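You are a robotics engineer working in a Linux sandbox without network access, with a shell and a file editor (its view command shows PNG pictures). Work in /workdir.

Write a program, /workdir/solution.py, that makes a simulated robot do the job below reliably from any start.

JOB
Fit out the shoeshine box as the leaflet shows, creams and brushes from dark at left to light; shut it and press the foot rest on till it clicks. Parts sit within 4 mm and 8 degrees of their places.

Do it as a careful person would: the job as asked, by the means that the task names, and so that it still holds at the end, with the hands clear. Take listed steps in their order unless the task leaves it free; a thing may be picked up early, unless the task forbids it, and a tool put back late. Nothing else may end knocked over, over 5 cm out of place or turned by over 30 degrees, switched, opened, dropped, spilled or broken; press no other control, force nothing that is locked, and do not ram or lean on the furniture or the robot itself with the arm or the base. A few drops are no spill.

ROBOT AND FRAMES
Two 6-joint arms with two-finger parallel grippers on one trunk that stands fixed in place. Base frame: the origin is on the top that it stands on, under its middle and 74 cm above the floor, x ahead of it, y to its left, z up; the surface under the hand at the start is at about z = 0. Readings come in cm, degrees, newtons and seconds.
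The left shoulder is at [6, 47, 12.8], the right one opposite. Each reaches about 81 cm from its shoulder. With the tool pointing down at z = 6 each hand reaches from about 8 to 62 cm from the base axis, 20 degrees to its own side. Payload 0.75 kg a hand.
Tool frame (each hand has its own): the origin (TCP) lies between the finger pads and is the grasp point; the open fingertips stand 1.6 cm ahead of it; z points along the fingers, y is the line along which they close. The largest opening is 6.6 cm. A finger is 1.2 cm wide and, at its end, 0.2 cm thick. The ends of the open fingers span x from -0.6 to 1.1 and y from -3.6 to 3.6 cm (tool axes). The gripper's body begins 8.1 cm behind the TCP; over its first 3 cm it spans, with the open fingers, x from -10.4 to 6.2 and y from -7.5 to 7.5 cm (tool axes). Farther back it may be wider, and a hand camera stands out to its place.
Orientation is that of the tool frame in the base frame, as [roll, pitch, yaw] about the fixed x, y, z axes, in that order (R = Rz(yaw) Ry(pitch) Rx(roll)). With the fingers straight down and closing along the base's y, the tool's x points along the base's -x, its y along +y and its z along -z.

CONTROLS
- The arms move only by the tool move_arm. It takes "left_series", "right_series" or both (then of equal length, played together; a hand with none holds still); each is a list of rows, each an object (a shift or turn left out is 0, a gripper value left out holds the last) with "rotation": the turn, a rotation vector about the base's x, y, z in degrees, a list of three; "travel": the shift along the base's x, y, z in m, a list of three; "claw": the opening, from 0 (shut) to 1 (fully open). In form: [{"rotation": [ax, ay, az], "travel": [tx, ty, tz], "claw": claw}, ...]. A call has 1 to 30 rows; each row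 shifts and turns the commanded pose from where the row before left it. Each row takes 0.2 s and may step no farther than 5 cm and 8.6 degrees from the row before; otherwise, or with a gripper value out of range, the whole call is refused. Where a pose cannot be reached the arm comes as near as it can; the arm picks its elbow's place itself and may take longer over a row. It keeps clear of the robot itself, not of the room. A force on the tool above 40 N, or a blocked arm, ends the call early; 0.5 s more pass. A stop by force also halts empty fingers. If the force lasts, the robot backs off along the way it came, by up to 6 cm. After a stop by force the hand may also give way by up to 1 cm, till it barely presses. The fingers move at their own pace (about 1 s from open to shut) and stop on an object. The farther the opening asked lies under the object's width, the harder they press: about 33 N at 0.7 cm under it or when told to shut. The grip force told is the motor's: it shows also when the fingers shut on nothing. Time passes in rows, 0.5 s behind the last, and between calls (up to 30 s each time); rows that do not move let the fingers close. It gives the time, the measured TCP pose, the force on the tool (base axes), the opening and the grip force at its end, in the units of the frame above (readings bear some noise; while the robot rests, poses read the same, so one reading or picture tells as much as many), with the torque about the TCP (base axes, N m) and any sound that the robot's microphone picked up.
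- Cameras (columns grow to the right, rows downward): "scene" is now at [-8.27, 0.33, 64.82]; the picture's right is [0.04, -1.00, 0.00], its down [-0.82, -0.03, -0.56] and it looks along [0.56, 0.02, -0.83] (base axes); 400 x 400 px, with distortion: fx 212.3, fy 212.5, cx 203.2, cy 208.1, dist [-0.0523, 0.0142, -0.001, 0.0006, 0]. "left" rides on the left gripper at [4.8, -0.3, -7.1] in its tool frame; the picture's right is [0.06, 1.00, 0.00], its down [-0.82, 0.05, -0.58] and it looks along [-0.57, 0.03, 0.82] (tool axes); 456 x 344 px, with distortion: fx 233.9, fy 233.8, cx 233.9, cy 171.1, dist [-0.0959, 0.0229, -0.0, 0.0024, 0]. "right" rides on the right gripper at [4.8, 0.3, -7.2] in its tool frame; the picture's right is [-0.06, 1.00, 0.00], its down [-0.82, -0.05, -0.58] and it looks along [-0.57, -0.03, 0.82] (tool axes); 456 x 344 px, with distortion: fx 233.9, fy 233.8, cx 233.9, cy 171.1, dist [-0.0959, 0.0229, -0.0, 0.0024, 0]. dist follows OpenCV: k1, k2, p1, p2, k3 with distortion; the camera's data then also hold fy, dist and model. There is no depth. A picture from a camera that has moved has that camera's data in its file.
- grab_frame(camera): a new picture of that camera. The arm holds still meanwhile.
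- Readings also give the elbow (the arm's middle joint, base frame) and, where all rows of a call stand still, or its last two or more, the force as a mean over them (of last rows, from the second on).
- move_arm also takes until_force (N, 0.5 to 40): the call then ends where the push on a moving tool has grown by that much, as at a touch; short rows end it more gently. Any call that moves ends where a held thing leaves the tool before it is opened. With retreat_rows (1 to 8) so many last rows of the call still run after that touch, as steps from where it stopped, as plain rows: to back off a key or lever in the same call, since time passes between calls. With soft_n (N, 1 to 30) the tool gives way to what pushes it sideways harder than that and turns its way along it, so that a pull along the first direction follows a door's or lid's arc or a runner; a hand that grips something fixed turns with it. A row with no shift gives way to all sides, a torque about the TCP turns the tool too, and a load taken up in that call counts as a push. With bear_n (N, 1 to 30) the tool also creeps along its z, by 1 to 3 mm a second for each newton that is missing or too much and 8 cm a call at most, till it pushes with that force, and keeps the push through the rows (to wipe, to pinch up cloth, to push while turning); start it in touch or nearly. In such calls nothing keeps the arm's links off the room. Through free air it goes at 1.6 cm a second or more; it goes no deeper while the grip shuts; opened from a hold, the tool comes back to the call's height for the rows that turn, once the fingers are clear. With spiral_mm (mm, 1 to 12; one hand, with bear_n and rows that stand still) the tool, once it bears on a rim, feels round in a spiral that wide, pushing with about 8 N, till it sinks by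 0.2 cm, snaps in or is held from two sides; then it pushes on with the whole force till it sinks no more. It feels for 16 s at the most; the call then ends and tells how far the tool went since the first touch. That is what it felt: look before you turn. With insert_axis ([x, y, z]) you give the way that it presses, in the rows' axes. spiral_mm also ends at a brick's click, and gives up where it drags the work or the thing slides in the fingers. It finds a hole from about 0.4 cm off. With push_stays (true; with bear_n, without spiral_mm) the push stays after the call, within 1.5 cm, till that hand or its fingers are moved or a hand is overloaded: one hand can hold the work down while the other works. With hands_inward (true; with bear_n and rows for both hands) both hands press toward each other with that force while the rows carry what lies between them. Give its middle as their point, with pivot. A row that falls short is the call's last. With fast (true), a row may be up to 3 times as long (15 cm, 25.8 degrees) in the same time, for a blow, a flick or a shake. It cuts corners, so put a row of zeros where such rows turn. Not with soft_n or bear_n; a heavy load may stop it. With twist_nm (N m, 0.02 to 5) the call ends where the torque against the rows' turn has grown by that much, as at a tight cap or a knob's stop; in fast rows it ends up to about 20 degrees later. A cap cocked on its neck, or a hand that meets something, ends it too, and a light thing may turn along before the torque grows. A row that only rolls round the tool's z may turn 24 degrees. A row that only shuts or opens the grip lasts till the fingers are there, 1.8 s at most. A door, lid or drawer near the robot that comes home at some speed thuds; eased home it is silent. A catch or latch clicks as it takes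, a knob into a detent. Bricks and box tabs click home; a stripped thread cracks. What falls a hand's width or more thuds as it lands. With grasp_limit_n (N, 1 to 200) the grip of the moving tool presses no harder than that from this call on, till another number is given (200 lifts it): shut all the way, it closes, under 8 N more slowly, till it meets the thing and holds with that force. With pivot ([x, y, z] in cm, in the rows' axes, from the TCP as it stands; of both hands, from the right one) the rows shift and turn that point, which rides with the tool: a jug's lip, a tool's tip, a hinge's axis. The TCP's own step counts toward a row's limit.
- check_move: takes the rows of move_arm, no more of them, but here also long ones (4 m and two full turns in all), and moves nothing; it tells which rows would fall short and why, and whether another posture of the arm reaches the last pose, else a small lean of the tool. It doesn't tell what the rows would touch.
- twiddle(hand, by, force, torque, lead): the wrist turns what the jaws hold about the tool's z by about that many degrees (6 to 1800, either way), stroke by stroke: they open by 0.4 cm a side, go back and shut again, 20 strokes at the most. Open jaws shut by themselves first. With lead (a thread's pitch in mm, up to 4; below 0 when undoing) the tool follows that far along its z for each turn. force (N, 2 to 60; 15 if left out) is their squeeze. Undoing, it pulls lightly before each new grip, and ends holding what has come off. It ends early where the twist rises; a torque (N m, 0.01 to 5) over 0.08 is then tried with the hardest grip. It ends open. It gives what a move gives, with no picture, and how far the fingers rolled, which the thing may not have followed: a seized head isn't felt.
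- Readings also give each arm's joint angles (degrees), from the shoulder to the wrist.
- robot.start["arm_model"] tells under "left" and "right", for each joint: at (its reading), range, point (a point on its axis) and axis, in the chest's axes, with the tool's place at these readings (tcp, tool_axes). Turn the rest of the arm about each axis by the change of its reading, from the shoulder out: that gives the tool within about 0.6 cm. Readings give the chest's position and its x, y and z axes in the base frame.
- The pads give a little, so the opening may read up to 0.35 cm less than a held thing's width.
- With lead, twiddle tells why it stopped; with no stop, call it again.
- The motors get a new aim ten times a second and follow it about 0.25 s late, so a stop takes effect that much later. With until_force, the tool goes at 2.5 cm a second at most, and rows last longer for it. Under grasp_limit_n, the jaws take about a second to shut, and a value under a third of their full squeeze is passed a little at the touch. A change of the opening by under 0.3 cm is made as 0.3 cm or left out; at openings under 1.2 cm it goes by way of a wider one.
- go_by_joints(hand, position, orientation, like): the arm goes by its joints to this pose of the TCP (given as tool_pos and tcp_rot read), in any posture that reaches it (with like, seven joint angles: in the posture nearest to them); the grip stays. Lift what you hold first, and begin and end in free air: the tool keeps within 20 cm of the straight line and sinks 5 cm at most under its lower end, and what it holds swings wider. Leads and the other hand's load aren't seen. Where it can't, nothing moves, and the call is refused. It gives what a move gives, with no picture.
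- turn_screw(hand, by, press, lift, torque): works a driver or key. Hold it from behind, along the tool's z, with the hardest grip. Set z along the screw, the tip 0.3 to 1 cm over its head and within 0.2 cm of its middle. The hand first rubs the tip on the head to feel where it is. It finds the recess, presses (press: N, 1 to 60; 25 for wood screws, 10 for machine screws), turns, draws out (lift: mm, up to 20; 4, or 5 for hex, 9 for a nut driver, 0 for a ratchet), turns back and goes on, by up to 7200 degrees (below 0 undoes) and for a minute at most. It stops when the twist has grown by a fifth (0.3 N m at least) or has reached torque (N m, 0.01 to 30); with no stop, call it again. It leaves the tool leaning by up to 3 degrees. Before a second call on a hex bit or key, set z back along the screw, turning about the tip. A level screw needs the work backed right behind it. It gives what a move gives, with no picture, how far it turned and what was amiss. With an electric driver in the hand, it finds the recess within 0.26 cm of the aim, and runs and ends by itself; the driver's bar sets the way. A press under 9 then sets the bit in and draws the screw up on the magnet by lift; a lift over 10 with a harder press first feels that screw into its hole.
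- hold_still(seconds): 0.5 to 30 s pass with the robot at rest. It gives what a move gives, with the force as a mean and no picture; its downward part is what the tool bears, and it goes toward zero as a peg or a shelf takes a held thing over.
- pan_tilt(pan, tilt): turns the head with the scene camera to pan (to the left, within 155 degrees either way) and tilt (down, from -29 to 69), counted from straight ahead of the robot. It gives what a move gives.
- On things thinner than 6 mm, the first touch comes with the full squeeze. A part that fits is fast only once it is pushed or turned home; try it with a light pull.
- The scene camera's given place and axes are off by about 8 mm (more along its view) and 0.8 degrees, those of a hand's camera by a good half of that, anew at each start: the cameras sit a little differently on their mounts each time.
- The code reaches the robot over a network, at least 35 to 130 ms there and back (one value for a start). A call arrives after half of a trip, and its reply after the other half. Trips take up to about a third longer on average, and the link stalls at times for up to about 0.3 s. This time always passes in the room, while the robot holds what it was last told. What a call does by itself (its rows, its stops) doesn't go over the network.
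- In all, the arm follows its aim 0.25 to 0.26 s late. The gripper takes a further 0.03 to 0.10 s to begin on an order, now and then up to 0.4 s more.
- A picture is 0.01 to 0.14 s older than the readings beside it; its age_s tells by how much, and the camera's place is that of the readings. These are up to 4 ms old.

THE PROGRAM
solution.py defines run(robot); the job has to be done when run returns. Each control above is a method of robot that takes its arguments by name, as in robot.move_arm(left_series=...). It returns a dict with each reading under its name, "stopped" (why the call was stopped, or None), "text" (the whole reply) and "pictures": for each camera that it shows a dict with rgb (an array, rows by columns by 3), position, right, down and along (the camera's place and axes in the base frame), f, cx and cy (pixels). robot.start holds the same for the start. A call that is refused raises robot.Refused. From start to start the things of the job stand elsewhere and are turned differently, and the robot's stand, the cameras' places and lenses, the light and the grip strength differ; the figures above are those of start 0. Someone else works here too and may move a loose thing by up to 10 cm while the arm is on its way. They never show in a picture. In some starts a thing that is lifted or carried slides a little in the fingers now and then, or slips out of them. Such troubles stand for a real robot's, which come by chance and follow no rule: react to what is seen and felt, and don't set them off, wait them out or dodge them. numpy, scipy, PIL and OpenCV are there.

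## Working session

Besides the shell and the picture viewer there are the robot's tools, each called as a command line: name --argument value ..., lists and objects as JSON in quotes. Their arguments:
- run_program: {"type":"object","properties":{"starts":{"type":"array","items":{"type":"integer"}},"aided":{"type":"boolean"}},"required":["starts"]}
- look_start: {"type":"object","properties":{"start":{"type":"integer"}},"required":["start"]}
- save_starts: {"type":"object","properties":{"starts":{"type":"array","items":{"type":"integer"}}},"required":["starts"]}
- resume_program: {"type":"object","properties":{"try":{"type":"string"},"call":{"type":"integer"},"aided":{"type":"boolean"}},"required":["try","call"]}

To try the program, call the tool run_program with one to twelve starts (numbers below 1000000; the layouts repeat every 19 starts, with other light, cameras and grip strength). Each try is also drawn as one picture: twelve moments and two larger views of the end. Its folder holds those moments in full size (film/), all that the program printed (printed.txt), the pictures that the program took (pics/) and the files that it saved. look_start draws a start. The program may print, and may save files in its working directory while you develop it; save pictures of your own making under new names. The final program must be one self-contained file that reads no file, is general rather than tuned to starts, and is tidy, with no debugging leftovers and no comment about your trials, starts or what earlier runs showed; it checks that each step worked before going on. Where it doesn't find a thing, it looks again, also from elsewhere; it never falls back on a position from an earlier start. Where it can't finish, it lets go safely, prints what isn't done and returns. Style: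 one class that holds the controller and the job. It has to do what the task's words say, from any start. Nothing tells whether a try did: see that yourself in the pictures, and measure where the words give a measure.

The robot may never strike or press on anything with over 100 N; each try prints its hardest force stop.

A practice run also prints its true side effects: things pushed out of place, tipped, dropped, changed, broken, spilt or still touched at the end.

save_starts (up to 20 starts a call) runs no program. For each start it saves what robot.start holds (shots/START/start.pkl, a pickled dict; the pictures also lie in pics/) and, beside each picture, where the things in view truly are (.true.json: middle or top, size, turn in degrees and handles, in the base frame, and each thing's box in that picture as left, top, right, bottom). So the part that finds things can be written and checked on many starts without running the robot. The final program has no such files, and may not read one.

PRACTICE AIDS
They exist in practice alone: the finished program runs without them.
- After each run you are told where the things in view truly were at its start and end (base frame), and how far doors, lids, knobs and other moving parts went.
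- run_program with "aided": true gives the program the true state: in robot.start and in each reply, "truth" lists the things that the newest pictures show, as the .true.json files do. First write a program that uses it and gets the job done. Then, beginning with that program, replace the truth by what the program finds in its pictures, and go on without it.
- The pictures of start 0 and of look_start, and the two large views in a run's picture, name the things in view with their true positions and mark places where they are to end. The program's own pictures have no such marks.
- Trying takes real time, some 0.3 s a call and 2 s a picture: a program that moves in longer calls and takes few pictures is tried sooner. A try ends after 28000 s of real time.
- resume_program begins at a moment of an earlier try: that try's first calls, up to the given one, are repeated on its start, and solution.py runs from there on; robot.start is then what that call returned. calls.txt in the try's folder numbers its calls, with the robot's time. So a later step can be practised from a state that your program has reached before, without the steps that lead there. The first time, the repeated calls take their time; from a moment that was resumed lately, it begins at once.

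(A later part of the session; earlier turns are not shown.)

```bash
cd /workdir && cat src/e_plan.py
```

```text
# ---------------------------------------------------------------- planning

def handling(turns, pinches, gate=0.0, entries=((0, 0),), drops=(0.1,), tilts=(0,)):
    """How a kind of part is handled.

    turns: in how many ways, about its z, it looks the same.
    pinches: the places where it can be held.
    gate: the height over its seat at which it enters a groove or hole.
    entries: ways to pass the box's rim with room to spare, as a shift away from the wall and a turn.
    drops, tilts: the heights and the tilts about y at which it may be let go; it lands toward its tilt."""
    releases = [(pose(turn(1, tilt), (-0.02 * tilt, 0, drop + 2 * np.radians(abs(tilt)))),
                 drop * (0.3 if gate else 1) + 0.04 * abs(tilt))
                for drop in drops for tilt in tilts]
    return SimpleNamespace(turns=pose(turn(2, np.arange(turns) * 360 / turns)), pinches=pinches,
                           gate=gate, entries=entries, releases=releases)


def pinch(axis, width, ys, zs, cost=0.0, xs=(0,), depth=0.0):
    """Points where the fingers close along a part's axis, their tips reaching this much deeper than usual."""
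    return SimpleNamespace(axis=axis, width=width, points=spots(xs, ys, zs), cost=cost, depth=depth)


FALLEN = 3.0  # the cost of a pinch that is meant for a part that has fallen over
JAR = handling(24, [pinch(0, 4.7, [0], [4.3], 0.1), pinch(0, 4.64, [0], [2.4]), pinch(0, 4.64, [0], [0.9], FALLEN)],
               drops=(0.1, 0.5))
BRUSH = handling(2, [pinch(0, 4, (-3.6, -2.4, -1.2, 0, 1.2, 2.4, 3.6), [2.7]), pinch(2, 3.4, (-3, 0, 3), [1.7], FALLEN)],
                 drops=(0.1, 0.5, 0.9), tilts=(0, -3, 3, -6, 6, -9, 9))
HANDLING = {
    "long divider": handling(1, [pinch(0, 0.6, (-10.5, -9, -7.5, -6.5, 6.5, 7.5, 9, 10.5), (2, 2.8)),
                                 pinch(2, 4, (-10, -6.5, -2, 2, 6.5, 10), [2], FALLEN)],
                             gate=4.1, entries=((0, -15), (0, 15)), drops=(0.1, 1.5)),
    "short divider": handling(2, [pinch(0, 0.6, (-2.6, -1.3, 0, 1.3, 2.6), (2, 2.8)),
                                  pinch(2, 4, (-2, 0, 2), [2], FALLEN, (-0.55, 0.55))],
                              gate=4.1, entries=((0.7, 0),), drops=(0.1, 1.5)),
    "black cream": JAR, "brown cream": JAR, "white cream": JAR,
    "black brush": BRUSH, "cream brush": BRUSH,
    "lid": handling(2, [pinch(0, 4, (-1, 0, 1), [2.8])], gate=0.55, drops=(0,)),
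    "foot rest": handling(1, [pinch(0, 4, (-2.6, -1.8), [1.1]), pinch(0, 5.1, [2.3], [1.85], 1.2, depth=1),
                              pinch(0, 5.1, [2.3], [1.85], 1.4, depth=0.4), pinch(2, 2.1, (0, 2), [1.05], FALLEN)],
                          gate=1.05, drops=(0.3,)),
    "dauber": handling(24, [pinch(0, 2.5, [0], [6.9]), pinch(0, 1.2, [0], [4], 0.5)], gate=2.5, drops=(0.1, 1)),
    "shoe horn": handling(2, [pinch(1, 0.4, [0], (3.5, 5, 6.5, 8, 9.2)), pinch(0, 3, (-0.65, 0.65), [2], FALLEN)],
                          gate=3.5, drops=(0.1, 1.5)),
}
# The leaflet's steps: the part, what it sits on, and its place there.
STEPS = (
    ("long divider", "box", at(0, 0, 0.8)),
    ("short divider", "box", at(-3.9, -4, 0.8, 90)),
    ("short divider", "box", at(-3.9, 4, 0.8, 90)),
    ("short divider", "box", at(3.9, 0, 0.8, 90)),
    ("black cream", "box", at(-3.9, -8.1, 0.8)),
    ("brown cream", "box", at(-3.9, 0, 0.8)),
    ("white cream", "box", at(-3.9, 8.1, 0.8)),
    ("black brush", "box", at(3.9, -6.15, 0.8)),
    ("cream brush", "box", at(3.9, 6.15, 0.8)),
    ("lid", "box", at(0, 0, 6.85)),
    ("foot rest", "lid", at(0, 0, 4.45)),
    ("dauber", "box", at(-3.2, 14.9, 0.5)),
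    ("dauber", "box", at(3.2, 14.9, 0.5)),
    ("shoe horn", "box", at(0, -14.85, 0.5)),
)
LID_STEP = [kind for kind, _, _ in STEPS].index("lid")
LARGE = ("board", "leaflet", "box", "lid")
WANTED = Counter(["board", "leaflet", "box"] + [kind for kind, _, _ in STEPS])

LOWEST = np.array([-170, -60, 27, -168, 12, -168])
HIGHEST = np.array([170, 67, 150, 168, 108, 168])
EASY = np.array([10, 6, 14, 15, 15, 15])  # a joint this far inside its range costs nothing
LEVERS = np.array([1, 1, 0.8, 0.35, 0.35, 0.25])  # cm that the hand moves for a degree
ARM_ROOM, PALM_ROOM = (1.0, 3.0), (0.7, 2.2)  # the least room, and ample room
STANDOFF = 6.0
HANDOVER_COST = 2.5
# How the hand may differ from a true grasp, and at what cost.
SKEWS = ([(at(yaw=angle), 0.2 * abs(angle)) for angle in (0, -5, 5, -10, 10, -15, 15)]
         + [(pose(turn(axis, angle), 0.4 * Z), 4.0) for axis in (0, 1) for angle in (-8, 8)])


def strain(room, least, ample):
    """Nothing with ample room, 1 with the least that is allowed, infinite below that."""
    return np.where(room < least, np.inf, (np.maximum(ample - room, 0) / (ample - least)) ** 2)


def posture_cost(q):
    return strain(np.minimum(q - LOWEST, HIGHEST - q), 0, EASY).sum(-1)


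def in_range(q, start):
    """Whether joint angles keep to their ranges, or at least get no worse than at the start."""
    return ((q > np.minimum(LOWEST - 5, start - 1)) & (q < np.maximum(HIGHEST + 3, start + 1))).all(-1)


def arm_clearance(obstacles, upper, fore):
    return np.minimum(clearance(obstacles, upper, UPPER_BALLS, ARM_ROOM[1]),
                      clearance(obstacles, fore, FORE_BALLS, ARM_ROOM[1]))


def reach_cost(arm, stations, width, obstacles, finger_room):
    """The cost of the worst of some tool poses, for many such sets (the first index is the station's)."""
    q = solve(arm, np.array(stations))
    leaps = np.abs(np.diff(q, axis=0)).max((0, 2), initial=0) > 45
    costs = posture_cost(q) + np.where(leaps, np.inf, 0)
    width = np.broadcast_to(width, q.shape[1])
    for angles, cost in zip(q, costs):
        for check in (
                lambda k: strain(arm_clearance(obstacles, *links(arm, angles[k])[:2]), *ARM_ROOM),
                lambda k: strain(clearance(obstacles, links(arm, angles[k])[2], PALM_BALLS, PALM_ROOM[1]), *PALM_ROOM),
                lambda k: strain(clearance(obstacles, links(arm, angles[k])[2], finger_balls(width[k]),
                                           finger_room[1]), *finger_room)):
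            left = np.isfinite(costs).all(0)
            cost[left] += check(left)
    return costs.max(0)


@lru_cache(maxsize=None)
def grasps(kind):
    """Tool poses in the part's frame that hold it, with their widths and costs."""
    poses, widths, costs, body = [], [], [], SHAPES[kind]
    for hold in HANDLING[kind].pinches:
        facing = np.roll(np.eye(3), hold.axis - 1, 0) @ turn(1, np.arange(0, 360, 10))
        for point in hold.points:
            for flip in (0, 180):
                poses += list(pose(facing @ turn(2, flip), point) @ at(*(hold.depth * Z - PINCH)))
                widths += [hold.width] * len(facing)
                costs += [hold.cost + 0.08 * norm(point - body.centre)] * len(facing)
    poses, widths, costs, itself = np.array(poses), np.array(widths), np.array(costs), [(body, at())]
    keep = ((clearance(itself, poses, finger_balls(widths + 0.7), 1) > 0.25)
            & (clearance(itself, poses, PALM_BALLS, 2) > 1))
    return SimpleNamespace(poses=poses[keep], widths=widths[keep], costs=costs[keep])


@lru_cache(maxsize=None)
def all_grasps(kind):
    """The same for each of the turns in which the part looks alike."""
    table, turns = grasps(kind), HANDLING[kind].turns
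    return SimpleNamespace(poses=(turns[:, None] @ table.poses).reshape(-1, 4, 4),
                           widths=np.tile(table.widths, len(turns)), costs=np.tile(table.costs, len(turns)))


def varied(poses, costs, count, gap=2.5):
    """The indices of some cheap tool poses that differ from each other."""
    return spaced(apply(poses, np.array([PINCH, PINCH, PINCH, (2, 0, -6)])).reshape(-1, 12), costs, count, gap)


def backed(T, length):
    return T @ at(z=-length)


def picking_cost(arm, tools, widths, obstacles, rise):
    """For each tool pose, the least cost of picking there, and the pose, a little askew if need be."""
    best, where = np.full(len(tools), np.inf), tools.copy()
    pinches = apply(tools, PINCH[None])[:, 0]
    for skew, extra in SKEWS:
        k = np.nonzero(best > extra)[0]
        T = shifted(skew @ shifted(tools[k], -pinches[k]), pinches[k])
        stations = [T, backed(T, STANDOFF / 2), backed(T, STANDOFF), shifted(T, rise * Z)]
        cost = extra + reach_cost(arm, stations, widths[k] + 0.6, obstacles, (0.15, 0.9))
        better = cost < best[k]
        best[k[better]], where[k[better]] = cost[better], T[better]
    return best, where


def placing_cost(arm, kind, seat, rise, grips, widths, obstacles):
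    """For each grip, the least cost of putting the part on its seat, and the pose to let go in."""
    turns = HANDLING[kind].turns
    best, where = np.full(len(grips), np.inf), np.zeros((len(grips), 4, 4))
    for release, extra in HANDLING[kind].releases:
        tools = ((release @ turns)[:, None] @ grips).reshape(-1, 4, 4)
        stations = [seat @ shifted(tools, height * Z) for height in np.array([0, 0.4, 1]) * (rise - release[2, 3])]
        cost = extra + reach_cost(arm, stations, np.tile(widths + 0.4, len(turns)), obstacles, (0.05, 0.6))
        cost = cost.reshape(len(turns), -1) + (0.3 * np.arange(2)[:, None] if len(turns) == 2 else 0)
        better = cost.min(0) < best
        best[better], where[better] = cost.min(0)[better], (release @ turns)[cost.argmin(0)][better]
    return best, where


def sharing_cost(grip, width, others, widths):
    """The cost of a second hand taking hold beside a first that then draws back."""
    first = [(body, backed(grip, back)) for back in (0, STANDOFF)
             for body in (fingers_shape(round(width + 1, 1)), link_shape(PALM))]
    cost = np.zeros(len(others))
    for back in (0, STANDOFF):
        left = np.isfinite(cost)
        cost[left] += strain(clearance(first, backed(others[left], back), PALM_BALLS, 3.5), 1.5, 3.5)
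        left = np.isfinite(cost)
        cost[left] += strain(clearance(first, backed(others[left], back), finger_balls(widths[left] + 1.2), 1.5), 0.5, 1.5)
    return cost


@lru_cache(maxsize=None)
def sharing_row(kind, k):
    """For each grasp of a kind, the cost of sharing the part with grasp k."""
    table, every = grasps(kind), all_grasps(kind)
    costs = sharing_cost(table.poses[k], table.widths[k], every.poses, every.widths)
    return costs.reshape(-1, len(table.poses)).min(0)


def relay_cost(kind, onward):
    """For each grasp, the cost of handing over to another hand whose grasps cost this much."""
    table = grasps(kind)
    rows = [onward[k] + sharing_row(kind, k) for k in varied(table.poses, onward, 12, 4)]
    return HANDOVER_COST + table.costs + np.min(rows + [np.full(len(onward), np.inf)], 0)


@lru_cache(maxsize=1)
def attitudes():
    return Rotation.random(1500, random_state=0).as_matrix()


def meeting(giver, grip, taker, other, places, obstacles):
    """The least cost of a hand-over at one of some places, and the part's pose there."""
    parts = pose(attitudes()[:, None], places).reshape(-1, 4, 4) @ at(*-(grip[:3, 3] + other[:3, 3]) / 2)
    sides = ((giver, grip), (taker, other))
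    ease = 0.02 * parts[:, 2, 3] + 0.002 * angle_between(parts[:, :3, 2], Z)
    rough = ease + sum(posture_cost(solve(arm, backed(parts @ G, back))) for arm, G in sides for back in (0, STANDOFF))
    few = np.argsort(rough)[:150]
    cost = ease[few] + sum(reach_cost(arm, [parts[few] @ G, backed(parts[few] @ G, STANDOFF)], WIDEST, obstacles, (3, 5))
                           for arm, G in sides)
    return cost.min(), parts[few[cost.argmin()]]


def viewpoints(mount, target, distances, tilts):
    """Tool poses from which the hand's camera has a point in the free part of its picture."""
    toward = turn(2, np.arange(0, 360, 20))[:, None] @ turn(1, 180 - np.array(tilts))
    eyes = pose(toward, target).reshape(-1, 1, 4, 4) @ pose(position=-np.outer(distances, Z))
    return eyes.reshape(-1, 1, 4, 4) @ pose(turn(2, np.arange(0, 360, 20)) @ turn(0, -15)) @ inv(mount)


def resample(points, lengths, shares):
    along = np.r_[0, np.cumsum(lengths + 1e-9)]
    return np.stack([np.interp(shares * along[-1], along, column) for column in points.T], -1)


def best_route(arm, routes, load, obstacles):
    """Of some routes through joint space with the same ends, the roomiest short one."""
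    lengths = norm(np.diff(routes, axis=1) * LEVERS)
    count = int(lengths.sum(1).max() / 2.5) + 8
    q = np.array([resample(route, steps, np.linspace(0, 1, count)) for route, steps in zip(routes, lengths)])
    upper, fore, tool = links(arm, q)
    cost = 0.02 * lengths.sum(1) + np.where(in_range(q, q[0, 0]).all(1), 0, np.inf)
    for room, least, ample in ((arm_clearance(obstacles, upper, fore), 1.2, ARM_ROOM[1]),
                               (clearance(obstacles, tool, PALM_BALLS, 4), 1.5, 4),
                               (clearance(obstacles, tool, load, 4), 1.5, 4)):
        least = min(least, room[0, [0, -1]].min() - 0.2)
        cost += strain(room, least, ample).mean(1) * lengths.sum(1) * 0.5
    return routes[cost.argmin()] if np.isfinite(cost.min()) else None
```

```bash
cd /workdir && cat src/f_job.py
```

```text
# ------------------------------------------------------------- the controller

PLAY = 0.7 * np.array([0.25, 0.85, 0.7, 0.2, 0.3, 0.25])  # how far friction holds each joint back
ARM_DOUBT = (1, 1, 1, 3, 3, 3, 1)  # the offsets of the six joints, and the sag
DRIFT = 0.12 ** 2 * np.array([0.3, 0.5, 0.5, 1, 1, 1, 0.1])  # the variance that a long move adds to these
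MOUNT_DOUBT = (0.28, 0.28, 0.4, 0.45, 0.45, 0.45)
HEAD_DOUBT = (0.6, 0.6, 0.9, 0.7, 0.7, 0.7)
PARKED = np.array([0, -5, 72, 0, 85, 0])
GAZES = ((0, 56), (0, 66), (0, 44), (30, 56), (-30, 56))
PUSH = 1.1  # how far the hand is commanded beyond a touch while it feels a part in
SETBACKS = 8  # for one step, before the job is given up


def sag(arm, q):
    """How hard the hand's weight pulls on each joint."""
    heights = links(arm, q[..., None, :] + 0.01 * np.eye(7, 6, -1))[2][..., 2, 3]
    return (heights[..., :1] - heights[..., 1:]) / 0.01


def tool_reading(reply, name):
    rotation = Rotation.from_euler("xyz", reply[name + "_tcp_rot"], degrees=True)
    return pose(rotation.as_matrix(), reply[name + "_tool_pos"])


def foot_corners(body):
    return body.half * np.array([(1, 1, 0), (-1, 1, 0), (1, -1, 0), (-1, -1, 0)])


def outline(body, count=120):
    """Some points on a body's edges, as balls of no size."""
    points = body.samples[::max(1, len(body.samples) // count), 0]
    return np.c_[points, np.zeros(len(points))]


def has_slid(thing, planned):
    return norm(twist(at(*-PINCH) @ thing.local @ inv(planned) @ at(*PINCH)) / (0.5, 0.5, 0.5, 4, 4, 4)) > 1


def in_hand(thing, slide, swing, rock=0.0):
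    """The covariance of a held part's pose: it may slide and swing between the pads, and rock if it is round."""
    rock += 0.3 * swing * (thing.body.solids[0].form == "drum")
    return spread((slide, 0.06 * rock, slide, rock, swing, rock), inv(thing.local) @ at(*PINCH))


class ShoeshineJob:
    """Keeps track of the scene, moves the arms and works through the leaflet's steps.

    Whatever goes wrong raises a RuntimeError; the hands then draw back, the scene is
    looked over again, and the step goes on from where things are."""

    def __init__(self, robot):
        self.robot, start = robot, robot.start
        self.random = np.random.default_rng(0)
        self.covariance, self.nodes, self.things = np.zeros((0, 0)), [], []
        self.done, self.setbacks, self.clicked = set(), 0, False
        self.inspections = [range(LID_STEP), range(LID_STEP, len(STEPS))]
        self.troubles = (RuntimeError, ValueError, robot.Refused)
        self.moved, self.posts, self.last_seen, self.reached_for, self.surveyed = set(), [], None, None, False
        self.arms = [self.add_arm(name, start) for name in HANDS]
        self.arms[0].other, self.arms[1].other = self.arms[::-1]
        given = camera(start["pictures"]["scene"]).given
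        self.head = self.add_node(None, given, spread(HEAD_DOUBT), name="scene", given=given)
        self.table = self.add_thing("table", SHAPES["table"], at(), np.zeros((6, 6)))

    # ------------------------------------------------------------ the filter

    def extend(self, covariance):
        size = len(self.covariance)
        self.covariance = block_diag(self.covariance, covariance)
        return slice(size, len(self.covariance))

    def add_node(self, parent, local, covariance, **fields):
        """A frame whose uncertain pose is given in its parent's frame."""
        node = SimpleNamespace(parent=parent, local=local, index=self.extend(covariance), **fields)
        self.nodes.append(node)
        return node

    def add_thing(self, kind, body, local, covariance):
        """A thing that was lost comes back as the same frame, so what sits on it comes along."""
        lost = [node for node in self.nodes if getattr(node, "kind", None) == kind and node.lost]
        thing = lost[0] if lost else self.add_node(None, local, covariance, kind=kind)
        vars(thing).update(body=body, step=None, lost=False, sure=kind not in WANTED, misses=0, votes=0.0, quality=None)
        self.things.append(thing)
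        return thing

    def forget(self, thing):
        """A thing is not where it was thought to be, and has to be found again."""
        self.last_seen = apply(self.place_of(thing), thing.body.centre)[0]
        self.things = [other for other in self.things if other is not thing]
        self.done.discard(thing.step)
        thing.lost = True

    def thing(self, kind):
        for thing in self.things:
            if thing.kind == kind:
                return thing
        raise RuntimeError(f"the {kind} is not to be seen")

    def missing(self):
        return list(WANTED - Counter(thing.kind for thing in self.things))

    def in_doubt(self):
        """The kinds of things that are missing, unsure or moved; with a part in hand, only the large ones."""
        kinds = {*self.missing(), *(thing.kind for thing in self.things if not thing.sure), *self.moved}
        return sorted(kinds & set(LARGE if any(arm.held for arm in self.arms) else WANTED))

    def add_arm(self, name, start):
        arm = arm_geometry(start["arm_model"][name], np.array(start["chest position"]))
        arm.name, arm.held, arm.width = name, None, start[name + "_gripper_width"]
        arm.index, arm.errors = self.extend(np.diag(np.square(ARM_DOUBT))), np.zeros(7)
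        arm.reading = arm.command = solve(arm, tool_reading(start, name))
        arm.lead, arm.side, arm.adrift = np.zeros(6), np.zeros(6), True
        arm.lens = camera(start["pictures"][name])
        arm.mount = inv(tool_reading(start, name)) @ arm.lens.given
        arm.eye = self.add_node(arm, arm.mount, spread(MOUNT_DOUBT), name=name)
        self.refresh(arm)
        return arm

    def offsets(self, arm, q):
        return arm.errors[:6] + arm.errors[6] * sag(arm, q)

    def refresh(self, arm):
        """Where the arm truly is, and how that depends on its errors."""
        arm.angles = arm.reading + self.offsets(arm, arm.reading)
        arm.upper_pose, arm.fore_pose, arm.pose = links(arm, arm.angles)
        moved = links(arm, arm.angles + 0.001 * np.eye(6))[2] @ inv(arm.pose)
        rates = np.array([twist(T) for T in moved]).T / 0.001
        arm.slopes = np.c_[rates, rates @ sag(arm, arm.reading)]

    def note(self, arm, tool):
        """Take in a new reading of the tool's pose; the offsets drift as the joints move."""
        reading = solve(arm, tool)
        self.loosen(arm, np.diag(DRIFT * min(norm(reading - arm.reading) / 60, 1)))
        arm.reading = reading
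        self.refresh(arm)

    def is_arm(self, node):
        return any(node is arm for arm in self.arms)

    def place_of(self, node):
        if node is None:
            return at()
        return node.pose if self.is_arm(node) else self.place_of(node.parent) @ node.local

    def slopes(self, node):
        """How a frame moves, in the base frame, with the filter's errors."""
        if node is None:
            return np.zeros((6, len(self.covariance)))
        H = self.slopes(None if self.is_arm(node) else node.parent)
        H[:, node.index] = node.slopes if self.is_arm(node) else adjoint(self.place_of(node))
        return H

    def relative_slopes(self, node, other):
        return adjoint(inv(self.place_of(node))) @ (self.slopes(node) - self.slopes(other))

    def reset(self, thing, parent, local, covariance):
        thing.parent, thing.local = parent, local
        self.covariance[thing.index] = self.covariance[:, thing.index] = 0
        self.covariance[thing.index, thing.index] = covariance

    def loosen(self, thing, covariance):
        self.covariance[thing.index, thing.index] += covariance

    def update(self, H, root, u, information):
        change, self.covariance = learnt(self.covariance, H, root, u, information)
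        for node in self.nodes:
            node.local = node.local @ motion(change[node.index])
        for arm in self.arms:
            arm.errors = arm.errors + change[arm.index]
            self.refresh(arm)

    # ---------------------------------------------------------------- seeing

    def bodies(self, *without):
        return [(t.body, self.place_of(t)) for t in self.things if all(t is not w for w in without)]

    def arm_bodies(self, arm, grown=0.0):
        return [(fingers_shape(round(arm.width, 1), grown), arm.pose), (link_shape(PALM, 3 * grown), arm.pose),
                (link_shape(FOREARM, 6 * grown), arm.fore_pose),
                (link_shape(UPPER_ARM, 6 * grown), arm.upper_pose)]

    def robot_in_view(self, eye):
        return [item for arm in self.arms
                for item in (self.arm_bodies(arm, 0.06)[:1] if arm.eye is eye else self.arm_bodies(arm, 0.25))]

    def scenery(self, eye, *without):
        """All that a camera may see, in its own frame."""
        return seen_from(self.place_of(eye), self.bodies(*without) + self.robot_in_view(eye))

    def stray(self, thing):
        """The covariance of what may have happened to a thing unnoticed."""
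        if self.is_arm(thing.parent):
            return in_hand(thing, 0.6, 9)
        if thing.parent and HANDLING[thing.kind].gate:
            return spread((0.15, 0.15, 1.0, 4, 1.5, 1), at(*thing.body.centre))
        doubt = (0.4, 0.4, 1.0, 4, 4, 4) if thing.parent else (0.9, 0.9, 0.02, 0.1, 0.1, 3)
        return lying(thing.body, self.place_of(thing), doubt)

    def mishaps(self, thing):
        """Poses far from the expected one: a held part may have swung, a seated one may have stuck."""
        if self.is_arm(thing.parent):
            return at(*PINCH) @ pose(turn(1, np.outer((1, -1), (20, 40, 60, 80)).ravel())) @ at(*-PINCH) @ thing.local
        return shifted(thing.local, np.outer((2, 4), Z)) if thing.parent else []

    def fit_to(self, cam, eye, thing, others, extra=0):
        """Fit a thing to a picture within its doubt; a fit far beyond that has no merit."""
        H, T = self.relative_slopes(thing, eye), inv(self.place_of(eye)) @ self.place_of(thing)
        blur = 0.012 + (0.003 if eye is self.head else 0.0012) * norm(apply(T, thing.body.centre)[0])
        noise = spread([blur] * 3 + [np.degrees(blur / norm(thing.body.half))] * 3, at(*thing.body.centre))
        fit = align(cam, thing.body, T, H @ self.covariance @ H.T + noise + extra, others)
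        if fit:
            fit.slopes, fit.start, fit.leap = H, thing.local, fit.u @ fit.u
            fit.merit = fit.quality * (fit.leap < 25)
        return fit

    def wide_fit(self, cam, eye, thing, others, starts, bar):
        """The best fit from some poses with much doubt, if it beats a bar and the colours agree."""
        start, fits = thing.local, []
        for thing.local in starts:
            fits.append(self.fit_to(cam, eye, thing, others, self.stray(thing)))
        thing.local = start
        fit = max((f for f in fits if f and f.amount > 10), key=lambda f: f.merit - 0.01 * f.leap, default=None)
        if not fit or fit.merit - 0.01 * fit.leap < bar:
            return None
        old, new = (evidence(cam, thing.body, T, others).gain
                    for T in (inv(self.place_of(eye)) @ self.place_of(thing), fit.pose))
        return fit if new > old - 0.15 else None

    def may_wander(self, thing, eye):
        """Whether a thing is loose and this camera could tell where it has gone; only the head sees all the leaflet."""
        return thing.parent is None and thing.kind != "board" and (thing.kind != "leaflet" or eye is self.head)

    def measure(self, cam, eye, thing, keen=False):
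        """Learn from a thing's fit, searching more widely if it is poor; its quality is None if little shows.

        Held and seated parts are searched for widely only in a keen look, one that is taken for their sake."""
        others = self.scenery(eye, thing)
        fit = self.fit_to(cam, eye, thing, others)
        merit = fit.merit if fit else 0.0
        poor = fit and fit.amount > 10 and merit < 0.42
        if keen and self.is_arm(thing.parent) or poor and (keen or self.may_wander(thing, eye)):
            starts = (thing.local, *(self.mishaps(thing) if keen and merit < 0.42 else ()))
            bar = max(0.44, merit + 0.1) if keen else max(0.55, merit + 0.2)
            if wider := self.wide_fit(cam, eye, thing, others, starts, bar):
                fit, merit, thing.local = wider, wider.merit, wider.start
                self.loosen(thing, self.stray(thing))
        if merit > 0.33:
            self.update(fit.slopes, fit.root, fit.u, fit.information)
        thing.quality = merit * (merit > 0.33) if fit and fit.amount > 8 else None

    def look(self, eye, last=None, keen=False):
        """Take a picture and measure all things in it, the surest first and the one that matters last."""
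        cam = camera(self.robot.grab_frame(camera=eye.name)["pictures"][eye.name])
        if eye is self.head:
            eye.local, eye.given = cam.given @ inv(eye.given) @ eye.local, cam.given
        else:
            self.note(eye.parent, cam.given @ inv(eye.parent.mount))
        balance(cam, self.scenery(eye))
        for thing in sorted(self.things[1:], key=lambda t: (t is last, t.kind != "box", -norm(t.body.half))):
            self.measure(cam, eye, thing, keen and thing is last)
        for thing in [thing for thing in self.things if thing.kind in WANTED and self.may_wander(thing, eye)]:
            if thing.quality == 0:
                self.question(cam, eye, thing)
            elif thing.quality and not thing.sure and eye is not self.head:
                self.confirm(cam, eye, thing)
        return cam

    def question(self, cam, eye, thing):
        """A loose thing does not fit the picture: see whether it stands elsewhere or is gone."""
        view, T, others = self.place_of(eye), self.place_of(thing), self.scenery(eye, thing)
        here = evidence(cam, thing.body, inv(view) @ T, others)
        if here.pixels < 60 or here.share < 0.2:
            return

        def ground(points, margin):
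            return np.where(norm(points[:, :2] - T[:2, 3]) < 14 + margin, 0, -np.inf)

        rests = shifted(T, -T[:3, 3] * (1, 1, 0))[None]
        fit = find(sight(cam, view, others), thing.body, rests, ground)
        if convincing(fit, thing.kind):
            if apart(thing.body, T, fit.rest) > 1.5:
                self.moved.add(thing.kind)
                thing.sure, thing.votes = False, 0.0
            self.adopt(eye, thing, fit)
        elif here.gain < -0.3:
            thing.sure = False

    def adopt(self, eye, thing, fit):
        """Put a thing where a search has found it."""
        tilt = 0.08 if fit.rest[2, 2] > 0.999 else 2
        self.reset(thing, None, fit.rest, lying(thing.body, fit.rest, (4, 4, tilt / 4, tilt, tilt, 15)))
        H, slack = self.relative_slopes(thing, eye), 0.1 + 0.015 * norm(thing.body.half)
        root = np.linalg.cholesky(H @ self.covariance @ H.T + spread([slack] * 3 + [1.5] * 3, at(*thing.body.centre)))
        error = twist(inv(fit.rest) @ fit.place)
        self.update(H, root, np.linalg.solve(root, error), 1e3 * np.eye(6))

    def ground(self, kinds):
        """A function for the height of the topmost of these things under points."""
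        floors = [(t.body.solids[0], self.place_of(t)) for t in self.things if t.kind in kinds]

        def heights(points, margin):
            levels = np.full(len(points), -np.inf)
            for floor, T in floors:
                over = (np.abs(apply(inv(T), points) - floor.centre)[:, :2] < floor.half[:2] + margin).all(1)
                levels[over] = np.maximum(levels[over], T[2, 3] + floor.centre[2] + floor.half[2])
            return levels
        return heights

    def sought(self, kind):
        """The body, the attitudes and the ground with which a missing thing is searched for."""
        if kind in ("board", "leaflet") or kind == "box" and self.surveyed:
            return SHAPES[kind], at()[None], self.ground(["table"] + ["board"] * (kind == "box"))
        if self.surveyed:
            return SHAPES[kind], rests_of(kind), self.ground(("table", "board", "box", "lid"))
        body = shape(SHAPES[kind].solids + STANDS[kind].solids) if kind in STANDS else SHAPES[kind]
        return body, at()[None], self.ground(["board"])

    def spot(self, cam, eye, kinds):
        """Search a picture for missing things; the best explanations are taken first."""
        while kinds := [kind for kind in kinds if kind in self.missing()]:
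            seen = sight(cam, self.place_of(eye), self.scenery(eye))
            wants = {kind: self.sought(kind) for kind in kinds}
            fits = {kind: find(seen, *wants[kind]) for kind in kinds}
            kinds = sorted((k for k in kinds if convincing(fits[k], k)), key=lambda k: -fits[k].score)
            for kind in kinds:
                body, fit = wants[kind][0], fits[kind]
                if kind == kinds[0] or evidence(cam, body, fit.pose, self.scenery(eye)).gain > 0.7 * fit.seen.gain:
                    self.adopt(eye, self.add_thing(kind, body, fit.rest, np.zeros((6, 6))), fit)

    def spot_again(self, pictures, eye):
        """Search the latest pictures together for missing things; gives a place worth another look, if any."""
        while self.missing():
            sights = [sight(cam, view, seen_from(view, self.bodies() + robot)) for cam, view, robot in pictures]
            fits = [(fit, kind) for kind in self.missing()
                    if (fit := find_together(sights, *self.sought(kind))) and fit.promising]
            if not fits:
                break
            fit, kind = max(fits, key=lambda each: each[0].score)
            if not fit.sure or fit.views < 3:
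                return apply(fit.place, SHAPES[kind].centre)[0]
            thing = self.add_thing(kind, SHAPES[kind], fit.rest, np.zeros((6, 6)))
            self.adopt(eye, thing, fit)
            thing.sure = True
        return None

    def confirm(self, cam, eye, thing):
        """Judge a thing by a further picture, also the other way round."""
        seen = SimpleNamespace(cam=cam, view=self.place_of(eye), others=self.scenery(eye, thing))
        T = self.place_of(thing)
        fit, two_ways = judge(seen, thing.body, T), apart(thing.body, T, turned_round(thing.body, T)) > 0.6
        turned = two_ways and judge(seen, thing.body, turned_round(thing.body, T))
        if fit and turned:
            thing.votes += fit.score - turned.score
            if thing.votes < 0:
                thing.votes, fit = -thing.votes, turned
                self.adopt(eye, thing, fit)
        thing.sure = convincing(fit, thing.kind, 0.6) and (not two_ways or thing.votes > 0.1 * fit.score)

    def check_mount(self, arm, cam):
        """The open fingers show where the camera sits on the hand."""
        H = -adjoint(inv(arm.pose)) @ (self.slopes(arm.eye) - self.slopes(arm))
        fit = align(cam, fingers_shape(round(arm.width, 2), sections=2), inv(arm.eye.local),
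                    H @ self.covariance @ H.T + spread([0.02] * 3 + [0.1] * 3), [])
        if fit and fit.quality > 0.3:
            self.update(H, fit.root, fit.u, fit.information)

    def go_and_see(self, target, last=None):
        """Bring a free hand's camera high over a point, not where it has just been, and take a picture."""
        obstacles = self.bodies() + [(OVER_BOARD, self.place_of(self.thing("board")))]
        best = (np.inf, None, None)
        for arm in (arm for arm in self.arms if not arm.held):
            tools = viewpoints(arm.eye.local, target, (23, 28), (10, 25, 40)).reshape(-1, 4, 4)
            costs = (reach_cost(arm, [tools], WIDEST, obstacles, (1.5, 4)) + self.random.uniform(0, 0.6, len(tools))
                     + 0.003 * norm(solve(arm, tools) - PARKED)
                     + sum(np.exp(-(norm(tools[:, :3, 3] - post) / 12) ** 2) for post in self.posts[-3:]))
            best = min(best, (costs.min(), arm, tools[costs.argmin()]), key=lambda option: option[0])
        if best[1] is None:
            return self.look(self.head, last, keen=True), self.head
        _, arm, tool = best
        self.posts.append(tool[:3, 3])
        self.park(arm.other)
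        self.set_opening(arm, WIDEST)
        self.travel(arm, solve(arm, tool))
        return self.look(arm.eye, last, keen=True), arm.eye

    def overview(self):
        """Find the large things with the head's camera, turning the head if need be."""
        for thing in [thing for thing in self.things if thing.kind == "leaflet" and not thing.sure]:
            self.forget(thing)
        for pan, tilt in 2 * GAZES:
            if not set(LARGE[:2]) & set(self.missing()):
                return
            self.robot.pan_tilt(pan=pan, tilt=tilt)
            cam = self.look(self.head)
            for kind in LARGE:
                if kind == "board" or "board" not in self.missing():
                    self.spot(cam, self.head, [kind])
            for thing in self.things[:0:-1]:
                self.measure(cam, self.head, thing)
                thing.sure |= thing.kind in LARGE[:2]
        raise RuntimeError("the board or the leaflet is not to be seen")

    def search_points(self):
        """Where to look for missing things: near the last sight first, then all over the board."""
        board = self.place_of(self.thing("board"))[:3, 3]
        points = [board + (x, y, 2) for x, y in ((0, 27), (0, -24), (3, 0), (9, 22), (9, -8), (-8, 25), (-8, -5))]
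        if self.last_seen is not None:
            near = self.last_seen * (1, 1, 0) + np.array([(0, 0, 2), (0, 10, 2), (0, -10, 2), (9, 0, 2), (-9, 0, 2)])
            points = [*near, *points, *(board + (x, y, 0) for x in (-20, 10) for y in (-42, -15, 15, 45))]
        return points

    def take_stock(self):
        """Look around until all things are found, and each is borne out by further pictures."""
        self.overview()
        points, pictures, hint, hints = self.search_points(), [], None, 0
        for count in range(2 * len(points) + 12):
            self.overview()
            self.moved.clear()
            if not self.in_doubt():
                return
            unsure = [thing for thing in self.things if not thing.sure and thing.kind in self.in_doubt()]
            doubted = unsure[0] if unsure and (count >= 3 or self.surveyed or not self.missing()) else None
            if doubted:
                target = apply(self.place_of(doubted), doubted.body.centre)[0]
            elif hint is not None and hints < 4:
                target, hints = hint, hints + 1
            else:
                target, points, hints = points[0], points[1:] + points[:1], 0
            cam, eye = self.go_and_see(target, doubted)
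            if doubted and not doubted.sure:
                doubted.misses += 1
                if doubted.misses > (2 if doubted.quality else 0):
                    self.forget(doubted)
                    points = self.search_points() if self.surveyed else points
            if self.surveyed:
                pictures = pictures[-3:] + [(cam, self.place_of(eye), self.robot_in_view(eye))]
                hint = self.spot_again(pictures, eye)
            else:
                if eye.parent:
                    self.check_mount(eye.parent, cam)
                self.spot(cam, eye, list(WANTED))
        raise RuntimeError("not found: " + ", ".join(self.in_doubt()))

    def survey(self):
        """Find everything for the first time; from then on a stand is a thing of its own."""
        for arm in self.arms:
            self.check_mount(arm, arm.lens)
        self.take_stock()
        for thing in [thing for thing in self.things if thing.kind in STANDS]:
            thing.body = SHAPES[thing.kind]
            self.add_thing("stand", STANDS[thing.kind], thing.local, spread((0.15, 0.15, 0.02, 0.1, 0.1, 0.5)))
        self.surveyed = True

    def check_scene(self):
        if self.in_doubt():
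            raise RuntimeError("not where it was: " + ", ".join(self.in_doubt()))
```

```bash
cd /workdir && cat src/g_move.py src/z_dev.py
```

```text
    # ---------------------------------------------------------------- moving

    def take_in(self, arm, reply):
        """Note a move's readings; a move that ended early leaves the commanded poses in doubt."""
        stopped, short = reply["stopped"], "out of reach" in reply["text"]
        for each in self.arms:
            self.note(each, tool_reading(reply, each.name))
            each.width = reply[each.name + "_gripper_width"]
            if stopped or short and each is arm:
                each.command, each.side, each.adrift = each.reading + each.lead * (not stopped), np.zeros(6), True
        self.clicked |= "snap" in reply["text"] or "click" in reply["text"]
        for each in self.arms:
            if each.held and each.width < 0.4 * each.grip_width:
                thing, each.held = each.held, None
                self.forget(thing)
                raise RuntimeError(f"the {thing.kind} has slipped out of the fingers")
        return stopped or short

    def anchor(self, arm):
        """In free air, make the commanded pose known by giving it outright; the wrist has to stay bent down."""
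        command = np.clip(arm.reading + arm.lead, LOWEST, HIGHEST)
        tool = links(arm, command)[2]
        for _ in range(3):
            reply = self.robot.go_by_joints(
                hand=arm.name, position=tool[:3, 3].tolist(), like=np.insert(command, 2, 0).tolist(),
                orientation=Rotation.from_matrix(tool[:3, :3]).as_euler("xyz", degrees=True).tolist())
            arm.command, arm.adrift = command, reply[arm.name + "_joint angles"][5] < 0
            self.take_in(arm, reply)
            if not arm.adrift:
                return

    def send(self, arm, commands):
        """Play commanded joint angles as rows of shifts and turns."""
        rows, before = [], links(arm, arm.command)[2]
        for T in links(arm, np.clip(commands, LOWEST - 5, HIGHEST + 3))[2]:
            travel, rotation = T[:3, 3] - before[:3, 3], twist(T @ inv(before))[3:]
            count = int(max(norm(travel) / 4.8, norm(rotation) / 8.4)) + 1
            rows += [{"travel": (travel / count / 100).tolist(), "rotation": (rotation / count).tolist()}] * count
            before = T
        arm.command = solve(arm, before)
        for first in range(0, len(rows), 30):
            reply = self.robot.move_arm(**{arm.name + "_series": rows[first:first + 30]})
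            if self.take_in(arm, reply):
                raise RuntimeError(f"the {arm.name} arm was stopped: {reply['stopped'] or 'out of reach'}")

    def set_opening(self, arm, width):
        if width == 0 or abs(width - arm.width) > 0.2:
            self.take_in(arm, self.robot.move_arm(**{arm.name + "_series": [{"claw": min(width / WIDEST, 1.0)}]}))

    def drive(self, arm, path, pace):
        """Follow true joint angles, leading each joint by its friction and its sag."""
        tools = links(arm, path)[2]
        turns = Rotation.from_matrix(tools[1:, :3, :3] @ np.swapaxes(tools[:-1, :3, :3], 1, 2)).magnitude()
        efforts = np.maximum(norm(np.diff(tools[:, :3, 3], axis=0)), np.degrees(turns) / 1.8) / pace
        time = np.linspace(0, 1, int(efforts.sum()) + 3)[1:]
        path = resample(path, efforts, time - 0.05 * np.sin(2 * np.pi * time))
        path = path - self.offsets(arm, path)
        commands, still, far = [], arm.reading, norm(path[-1] - arm.reading) > 5
        for q in path:
            moves = np.abs(q - still) > 0.1
            arm.side, still = np.where(moves, np.sign(q - still), arm.side), np.where(moves, q, still)
            commands.append(q + arm.lead + arm.side * PLAY)
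        self.send(arm, commands + commands[-1:] * int(far))
        miss = path[-1] - arm.reading
        if np.abs(miss).max() > 3 and not arm.adrift:
            arm.adrift = True
            raise RuntimeError(f"the {arm.name} arm is held back")
        arm.lead = np.clip(arm.lead + (1 if far else 0.7) * miss, -3, 3)

    def straight_path(self, arm, target):
        """The joint angles on the tool's straight way to a pose, or None."""
        rotation, travel = twist(target @ inv(arm.pose))[3:], target[:3, 3] - arm.pose[:3, 3]
        shares = np.linspace(0, 1, 12)[:, None]
        turns = Rotation.from_rotvec(shares * rotation, degrees=True).as_matrix()
        path = solve(arm, pose(turns @ arm.pose[:3, :3], arm.pose[:3, 3] + shares * travel))
        return path if in_range(path, path[0]).all() and np.abs(np.diff(path, axis=0)).max() < 20 else None

    def glide(self, arm, target, pace=1.0):
        path = self.straight_path(arm, target)
        if path is None:
            raise RuntimeError(f"the {arm.name} arm cannot move straight there")
        self.drive(arm, path, pace)

    def lift(self, arm, height):
        """Raise a hand straight up, as far as the arm can."""
        for share in (1, 0.8, 0.6, 0.4, 0.2):
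            path = self.straight_path(arm, shifted(arm.pose, share * height * Z))
            if path is not None:
                return self.drive(arm, path, 1.0)

    def nudge(self, arm, step):
        """Shift the commanded pose a little; a reversal of the waist needs an extra push."""
        across = turn(2, arm.angles[0])[:, 1]
        if abs(step @ across) > 0.04:
            step = step + 0.2 * across * (np.sign(step @ across) - arm.side[0])
        shares = np.linspace(0, 1, int(norm(step) / 0.55) + 2)[1:, None]
        commands = solve(arm, shifted(links(arm, arm.command)[2], shares * step))
        arm.side = np.clip(arm.side + (commands[-1] - arm.command) / PLAY, -1, 1)
        self.send(arm, commands)

    def wiggle(self, arm, target, twirl):
        """Move the held part a little toward a tool pose in a fading circle, which frees the joints.

        On the way it is turned to and fro about the vertical by twirl degrees."""
        foot, aim = (apply(T, arm.held.local[:3, 3])[0] for T in (arm.pose, target))
        goal = shifted(at(yaw=twist(target @ inv(arm.pose))[5]) @ shifted(arm.pose, -foot), aim)
        goal[:2, 3] = 0.7 * goal[:2, 3] + 0.3 * arm.pose[:2, 3]
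        step = solve(arm, goal) - arm.angles - arm.side * PLAY
        turning = solve(arm, shifted(at(yaw=twirl) @ shifted(arm.pose, -foot), foot)) - arm.angles
        rates = (solve(arm, shifted(arm.pose, 0.1 * np.array([X, Y]))) - arm.angles).T @ (10, 10j)
        time = np.arange(1, 17)[:, None] / 16
        swing = (0.15 * (1 - time) * rates + (1.6 - 0.6 * time) * PLAY * rates / np.abs(rates)) * (time < 1)
        self.send(arm, arm.command + step * np.minimum(2.5 * time, 1) + turning * np.sin(2 * np.pi * time)
                  + (swing * np.exp(6.4j * np.pi * time)).real)
        arm.side = np.zeros(6)

    def load(self, arm):
        """The balls of the fingers and of what they hold, in the tool frame."""
        balls = finger_balls(arm.width)[::2]
        if arm.held:
            points = outline(arm.held.body)
            balls = np.r_[balls, np.c_[apply(arm.held.local, points[:, :3]), points[:, 3]]]
        return balls

    def obstacles(self, arm, *without):
        """What an arm has to keep clear of when it travels."""
        return self.bodies(arm.held, *without) + self.arm_bodies(arm.other)

    def route_to(self, arm, goal):
        """A way to true joint angles that lifts the arm as far as it needs, or None."""
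        lifts = np.outer((0, 5, 11, 19, 32), np.eye(6)[1])
        routes = [(arm.angles, arm.angles - a, goal - b, goal) for a in lifts for b in lifts]
        away = np.r_[PARKED[:3], (arm.angles + goal)[3:] / 2]
        detours = [(arm.angles, arm.angles - a, away, goal - b, goal) for a in lifts[::2] for b in lifts[::2]]
        for choices in (routes, detours):
            if (route := best_route(arm, np.array(choices), self.load(arm), self.obstacles(arm))) is not None:
                return route
        return None

    def travel(self, arm, goal):
        route = self.route_to(arm, goal)
        if route is None:
            self.draw_back(arm)
            route = self.route_to(arm, goal)
        if route is None:
            raise RuntimeError(f"no free way for the {arm.name} arm")
        lengths = norm(np.diff(route, axis=0) * LEVERS)
        self.drive(arm, resample(route, lengths, np.linspace(0, 1, 120)), 3.0)

    def park(self, arm):
        goal = PARKED + np.clip(arm.angles, -60, 60) * (0, 0, 0, 0.5, 0, 1)
        if norm((goal - arm.angles)[:3]) > 8:
            self.travel(arm, goal)
        if arm.adrift:
            self.anchor(arm)

    def raise_arms(self):
        for arm in self.arms:
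            for goal in (np.r_[arm.angles[0], PARKED[1:3], arm.angles[3:]], PARKED):
                self.drive(arm, np.linspace(arm.angles, goal, 20), 3.0)

    def draw_back(self, arm):
        """Get a hand out of close quarters by the straight ways that leave it most room."""
        for _ in range(3):
            obstacles, load, best = self.obstacles(arm), self.load(arm), (0.0, None)
            balls = np.r_[load, PALM_BALLS]
            now = clearance(obstacles, arm.pose, balls, 4)
            for way in unit(np.array([Z, -arm.pose[:3, 2], Z - arm.pose[:3, 2], Z - X, Z + Y, Z - Y])):
                path = self.straight_path(arm, shifted(arm.pose, 5 * way))
                if now < 2.5 and path is not None:
                    upper, fore, tool = links(arm, path)
                    room = np.minimum(clearance(obstacles, tool, balls, 4), arm_clearance(obstacles, upper, fore) + 1)
                    gain = room[-1] - room[0] + 0.3 * way[2] - 5 * max(min(room[0], 0.5) - room.min() - 0.1, 0)
                    best = max(best, (gain, path), key=lambda option: option[0])
            if best[1] is None:
                return
            self.drive(arm, best[1], 1.0)

    def opening_for(self, tool, width, obstacles):
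        """The widest useful opening around a part that leaves the fingers some room."""
        spares = np.array([2.0, 1.5, 1.1, 0.8, 0.5])
        openings = np.clip(width + spares, 1.25, WIDEST)
        room = clearance(obstacles[2:], tool, finger_balls(openings), 2)
        return openings[np.argmax(np.minimum(spares / 2, room) + 0.01 * spares)]


# DEV HOOKS
import pickle, time, traceback, os, builtins
np.set_printoptions(precision=2, suppress=True, linewidth=200)
J=ShoeshineJob
LOG=[]; MOVES=[]
OUT=open('dev.txt','w',buffering=1)
def P(*a): builtins.print(*a,file=OUT)
def print(*a):
    P('##',*a); builtins.print(*a)
    if 'Setback' in a[0] or 'Stopped' in a[0]: P('   at',' < '.join(f.name for f in traceback.extract_tb(a[1].__traceback__)[::-1] if f.name not in('new','f')))
class Spy:
    def __init__(s,r): s.r=r; s.start=r.start; s.Refused=r.Refused; s.n=0; s.last={}; s.pic=None; s.clock=0; s.dropped=set(); s.fuse=None; s.rng=np.random.default_rng(int(abs(np.sum(r.start['pictures']['scene']['position']))*1e4))
    def __getattr__(s,k):
        def f(**kw):
            job=s.job; hand=k=='move_arm' and next(iter(kw))[:-7]; arm=hand and job.arms[HANDS.index(hand)]; forced=False
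            if arm and arm.held and job.now in DROPS and job.now not in s.dropped and 'travel' in kw[hand+'_series'][0]:
                rows=[dict(x) for x in kw[hand+'_series']]; s.fuse=s.fuse if s.fuse is not None else int(s.rng.integers(3,19))
                if s.fuse<len(rows):
                    rows=rows[:s.fuse+3]; rows[s.fuse]['claw']=min((arm.width+.9)/WIDEST,1); s.r.move_arm(**{hand+'_series':rows}); s.n+=1
                    kw={hand+'_series':[{'claw':0}]}; s.dropped.add(job.now); s.fuse=None; forced=True
                else: s.fuse-=len(rows)
            s.n+=1; r=getattr(s.r,k)(**kw)
            if forced: r['stopped']='forced drop'
            s.clock=r.get('clock',s.clock)
            if k=='grab_frame': s.pic=r
            else:
                s.last=r
                extra=[l for l in r['text'].split('\n') if not l.startswith(('clock','left_','right_','chest','head')) and 'joints allow' not in l and 'stops so far' not in l and 'hardest press' not in l]
                if r['stopped'] or extra: P('  !!',s.n,k,r['stopped'],' | '.join(extra)[:300],[r[h+'_wrist_force'] for h in HANDS])
            return r
        return f
def wrap(name,after=None,before=None):
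    old=getattr(J,name)
    def new(self,*a,**k):
        if before: before(self,*a,**k)
        r=old(self,*a,**k)
        if after: after(self,r,*a,**k)
        return r
    setattr(J,name,new)
def bname(t): return next((k for k,v in {**SHAPES,**{'+'+k:v for k,v in STANDS.items()}}.items() if v is t.body),'*'+t.kind)
def unname(n): return STANDS[n[1:]] if n[0]=='+' else shape(SHAPES[n[1:]].solids+STANDS[n[1:]].solids) if n[0]=='*' else SHAPES[n]
def rel(s,t):
    T=s.place_of(t)
    try: S=s.seat_of(s.now)
    except RuntimeError: return twist(T)
    return twist(inv(S)@T) if norm(S[:3,3]-T[:3,3])<12 else twist(T)
def after_look(self,cam,eye,last=None,keen=False):
    r=self.robot.pic
    LOG.append(dict(n=self.robot.n,eye=eye.name,C=self.place_of(eye),pic={k:v for k,v in r['pictures'][eye.name].items() if k!='rgb'},truth=r.get('truth'),last=last and last.kind,step=self.now,
        things=[(t.kind,bname(t),self.place_of(t),t.quality) for t in self.things],
        arms=[(a.angles,a.width,a.pose,a.fore_pose,a.upper_pose,a.errors,a.reading) for a in self.arms]))
    b=[t.quality for t in self.things if t.kind=='box']; d=lambda q: q if q is None else '%.2f'%q
    P('  look',self.robot.n,eye.name,'box',b and d(b[0]),'|',last and 'q '+str(d(last.quality)),last and rel(self,last),'bad:',[t.kind for t in self.things[1:] if t.quality==0 and t.kind not in('stand','leaflet')])
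def desc(T): return 'p%s z%s cam%s'%(T[:3,3].round(1),T[:3,2].round(2),T[:3,0].round(1))
def save(self):
    r=self.robot; self.robot=None; tr=self.troubles; self.troubles=None; N=[t for t in self.nodes if hasattr(t,'body')]; B=[t.body for t in N]; names=[bname(t) for t in N]
    L=[a.lens.image for a in self.arms]
    for a in self.arms: a.lens.image=None
    for t,n in zip(N,names): t.body=n
    pickle.dump(self.__dict__,open('ckpt%d.pkl'%r.n,'wb'))
    for t,b in zip(N,B): t.body=b
    for a,l in zip(self.arms,L): a.lens.image=l
    self.robot=r; self.troubles=tr
def before_step(self,step):
    self.now=step; P('STEP',step,STEPS[step][0],'call',self.robot.n,'clock',self.robot.clock,'cpu',round(time.process_time())); save(self)
    if step>LAST: raise KeyboardInterrupt
J.now=0
wrap('look',after_look); wrap('do_step',before=before_step)
wrap('recover',before=lambda s: (P('RECOVER',s.robot.n),s.surveyed and save(s)))
wrap('adopt',lambda s,r,e,t,f: P(' adopt',s.robot.n,e.name,t.kind,twist(s.place_of(t)).round(1),'q%.2f g%.1f sh%.2f sc%.0f'%(f.quality,f.seen.gain,f.seen.share,f.score) if hasattr(f,'quality') else 'together sc%.0f c%s tilt %.0f TRUE %s'%(f.score,apply(f.place,t.body.centre)[0].round(1),angle_between(f.place[:3,2],Z),[(x['centre'],x['tilt']) for x in s.robot.pic.get('truth') or [] if x['name'].split()[-1]==t.kind.split()[-1] and norm(x['centre']-apply(f.place,t.body.centre)[0])<5])))
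wrap('spot_again',lambda s,r,*a: r is not None and P('  hint',r.round(1)))
_work=J.work
def work(s):
    while True:
        _work(s)
        if not DROPS or len(s.done)==len(STEPS): return
        step=min(set(range(len(STEPS)))-s.done); P('SKIP',step,STEPS[step][0],s.missing()); s.withdraw_hands(); s.setbacks=0; s.inspections=[]
        if any(a.held for a in s.arms) or set(s.missing())&set(LARGE[:3]): return
        for k in s.missing():
            WANTED[k]=sum(t.kind==k for t in s.things); s.done.update(sorted(i for i,x in enumerate(STEPS) if x[0]==k and i not in s.done)[WANTED[k]-sum(x[0]==k and i in s.done for i,x in enumerate(STEPS)):])
        s.done.add(step)
        if step==9: s.done.add(10)
J.work=work
if DROPS: SETBACKS=4
wrap('forget',before=lambda s,t: P(' forget',s.robot.n,t.kind,twist(s.place_of(t)).round(1)))
wrap('survey',lambda s,r: [P(' found',t.kind,twist(s.place_of(t))[[0,1,5]].round(1),'votes %.0f'%t.votes) for t in s.things if t.kind in WANTED])
wrap('take_hold',before=lambda s,r: P(' plan',r.arm.name,'%.2f'%r.cost,desc(s.place_of(r.thing)@r.tool),solve(r.arm,s.place_of(r.thing)@r.tool).round()))
wrap('attach',lambda s,r,p,h: P(' holds',s.robot.n,p.arm.name,'width',p.arm.width,'miss',twist(h@p.grip)))
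wrap('line_up',before=lambda s,th,st,rel: P(' put',th.parent.name,twist(rel),desc(s.seat_of(st)@rel@inv(th.local)),solve(th.parent,s.seat_of(st)@rel@inv(th.local)).round()))
wrap('plan_handover',lambda s,r,th,st: P(' way %.2f'%r.cost,*((desc(inv(th.local)),'->',desc(r.grip),'at',twist(r.part).round()) if r.cost<1e9 else ())))
def after_move(tag):
    def f(s,r,arm,*a,**k):
        if arm.held and norm(s.seat_of(s.now)[:3,3]-s.place_of(arm.held)[:3,3])<12:
            P('   ',tag,s.robot.n,rel(s,arm.held),'F',s.robot.last[arm.name+'_wrist_force'],arm.width)
        elif tag=='nudge' and arm.width<.1: P('    press',s.robot.n,arm.pose[:3,3],'F',s.robot.last[arm.name+'_wrist_force'])
    return f
wrap('feel_in',lambda s,r,*a: P('  felt',r,'h %.2f'%s.heights(*a[:2]).max(),'box',twist(s.place_of(s.thing('box')))[[0,1,5]]))
wrap('sits_well',lambda s,r,t: P('  sits',r,'%.2f'%s.misplacement(t),rel(s,t)))
for _t in('wiggle','nudge','glide'): wrap(_t,after_move(_t))
wrap('drive',lambda s,r,a,path,pace: MOVES.append((s.robot.n,a.name,a.command.copy(),a.reading.copy(),a.side.copy(),a.held and a.held.kind,pace,a.lead.copy(),path[-1]-a.angles)))
wrap('anchor',lambda s,r,a: P(' anchor',s.robot.n,a.name,a.command-a.reading,a.lead,s.robot.last[a.name+'_joint angles']))
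wrap('wide_fit',lambda s,r,cam,eye,t,*a: r and t.kind in WANTED and P('  wide',s.robot.n,eye.name,t.kind,'q%.2f leap %.1f'%(r.quality,r.leap),twist(inv(inv(s.place_of(eye))@s.place_of(t))@r.pose)))
def run(robot):
    job=J(Spy(robot)); job.robot.job=job
    try:
        if CKPT:
            r=job.robot; d=job.__dict__; job.__dict__={**d,**pickle.load(open(CKPT,'rb'))}; job.troubles=d['troubles']; job.moved=job.moved if isinstance(job.moved,set) else set(); job.robot=r; r.n=int(CKPT.split('ckpt')[-1][:-4]); J.raise_arms=lambda s: None
            for t in job.nodes:
                if hasattr(t,'body'): t.body=unname(t.body)
            if not RECOVER:
                old=J.recover; J.recover=lambda s: setattr(J,'recover',old)
        if SKIP: wrap('survey',lambda s,r: (s.done.update(SKIP),s.inspections.pop(0)))
        job.run()
    except KeyboardInterrupt: pass
    except Exception: traceback.print_exc(file=OUT); builtins.print(traceback.format_exc()[-300:])
    P('END',job.robot.n,job.robot.clock,round(time.process_time()))
    pickle.dump(LOG,open('log.pkl','wb')); pickle.dump(MOVES,open('moves.pkl','wb')); OUT.close()
```

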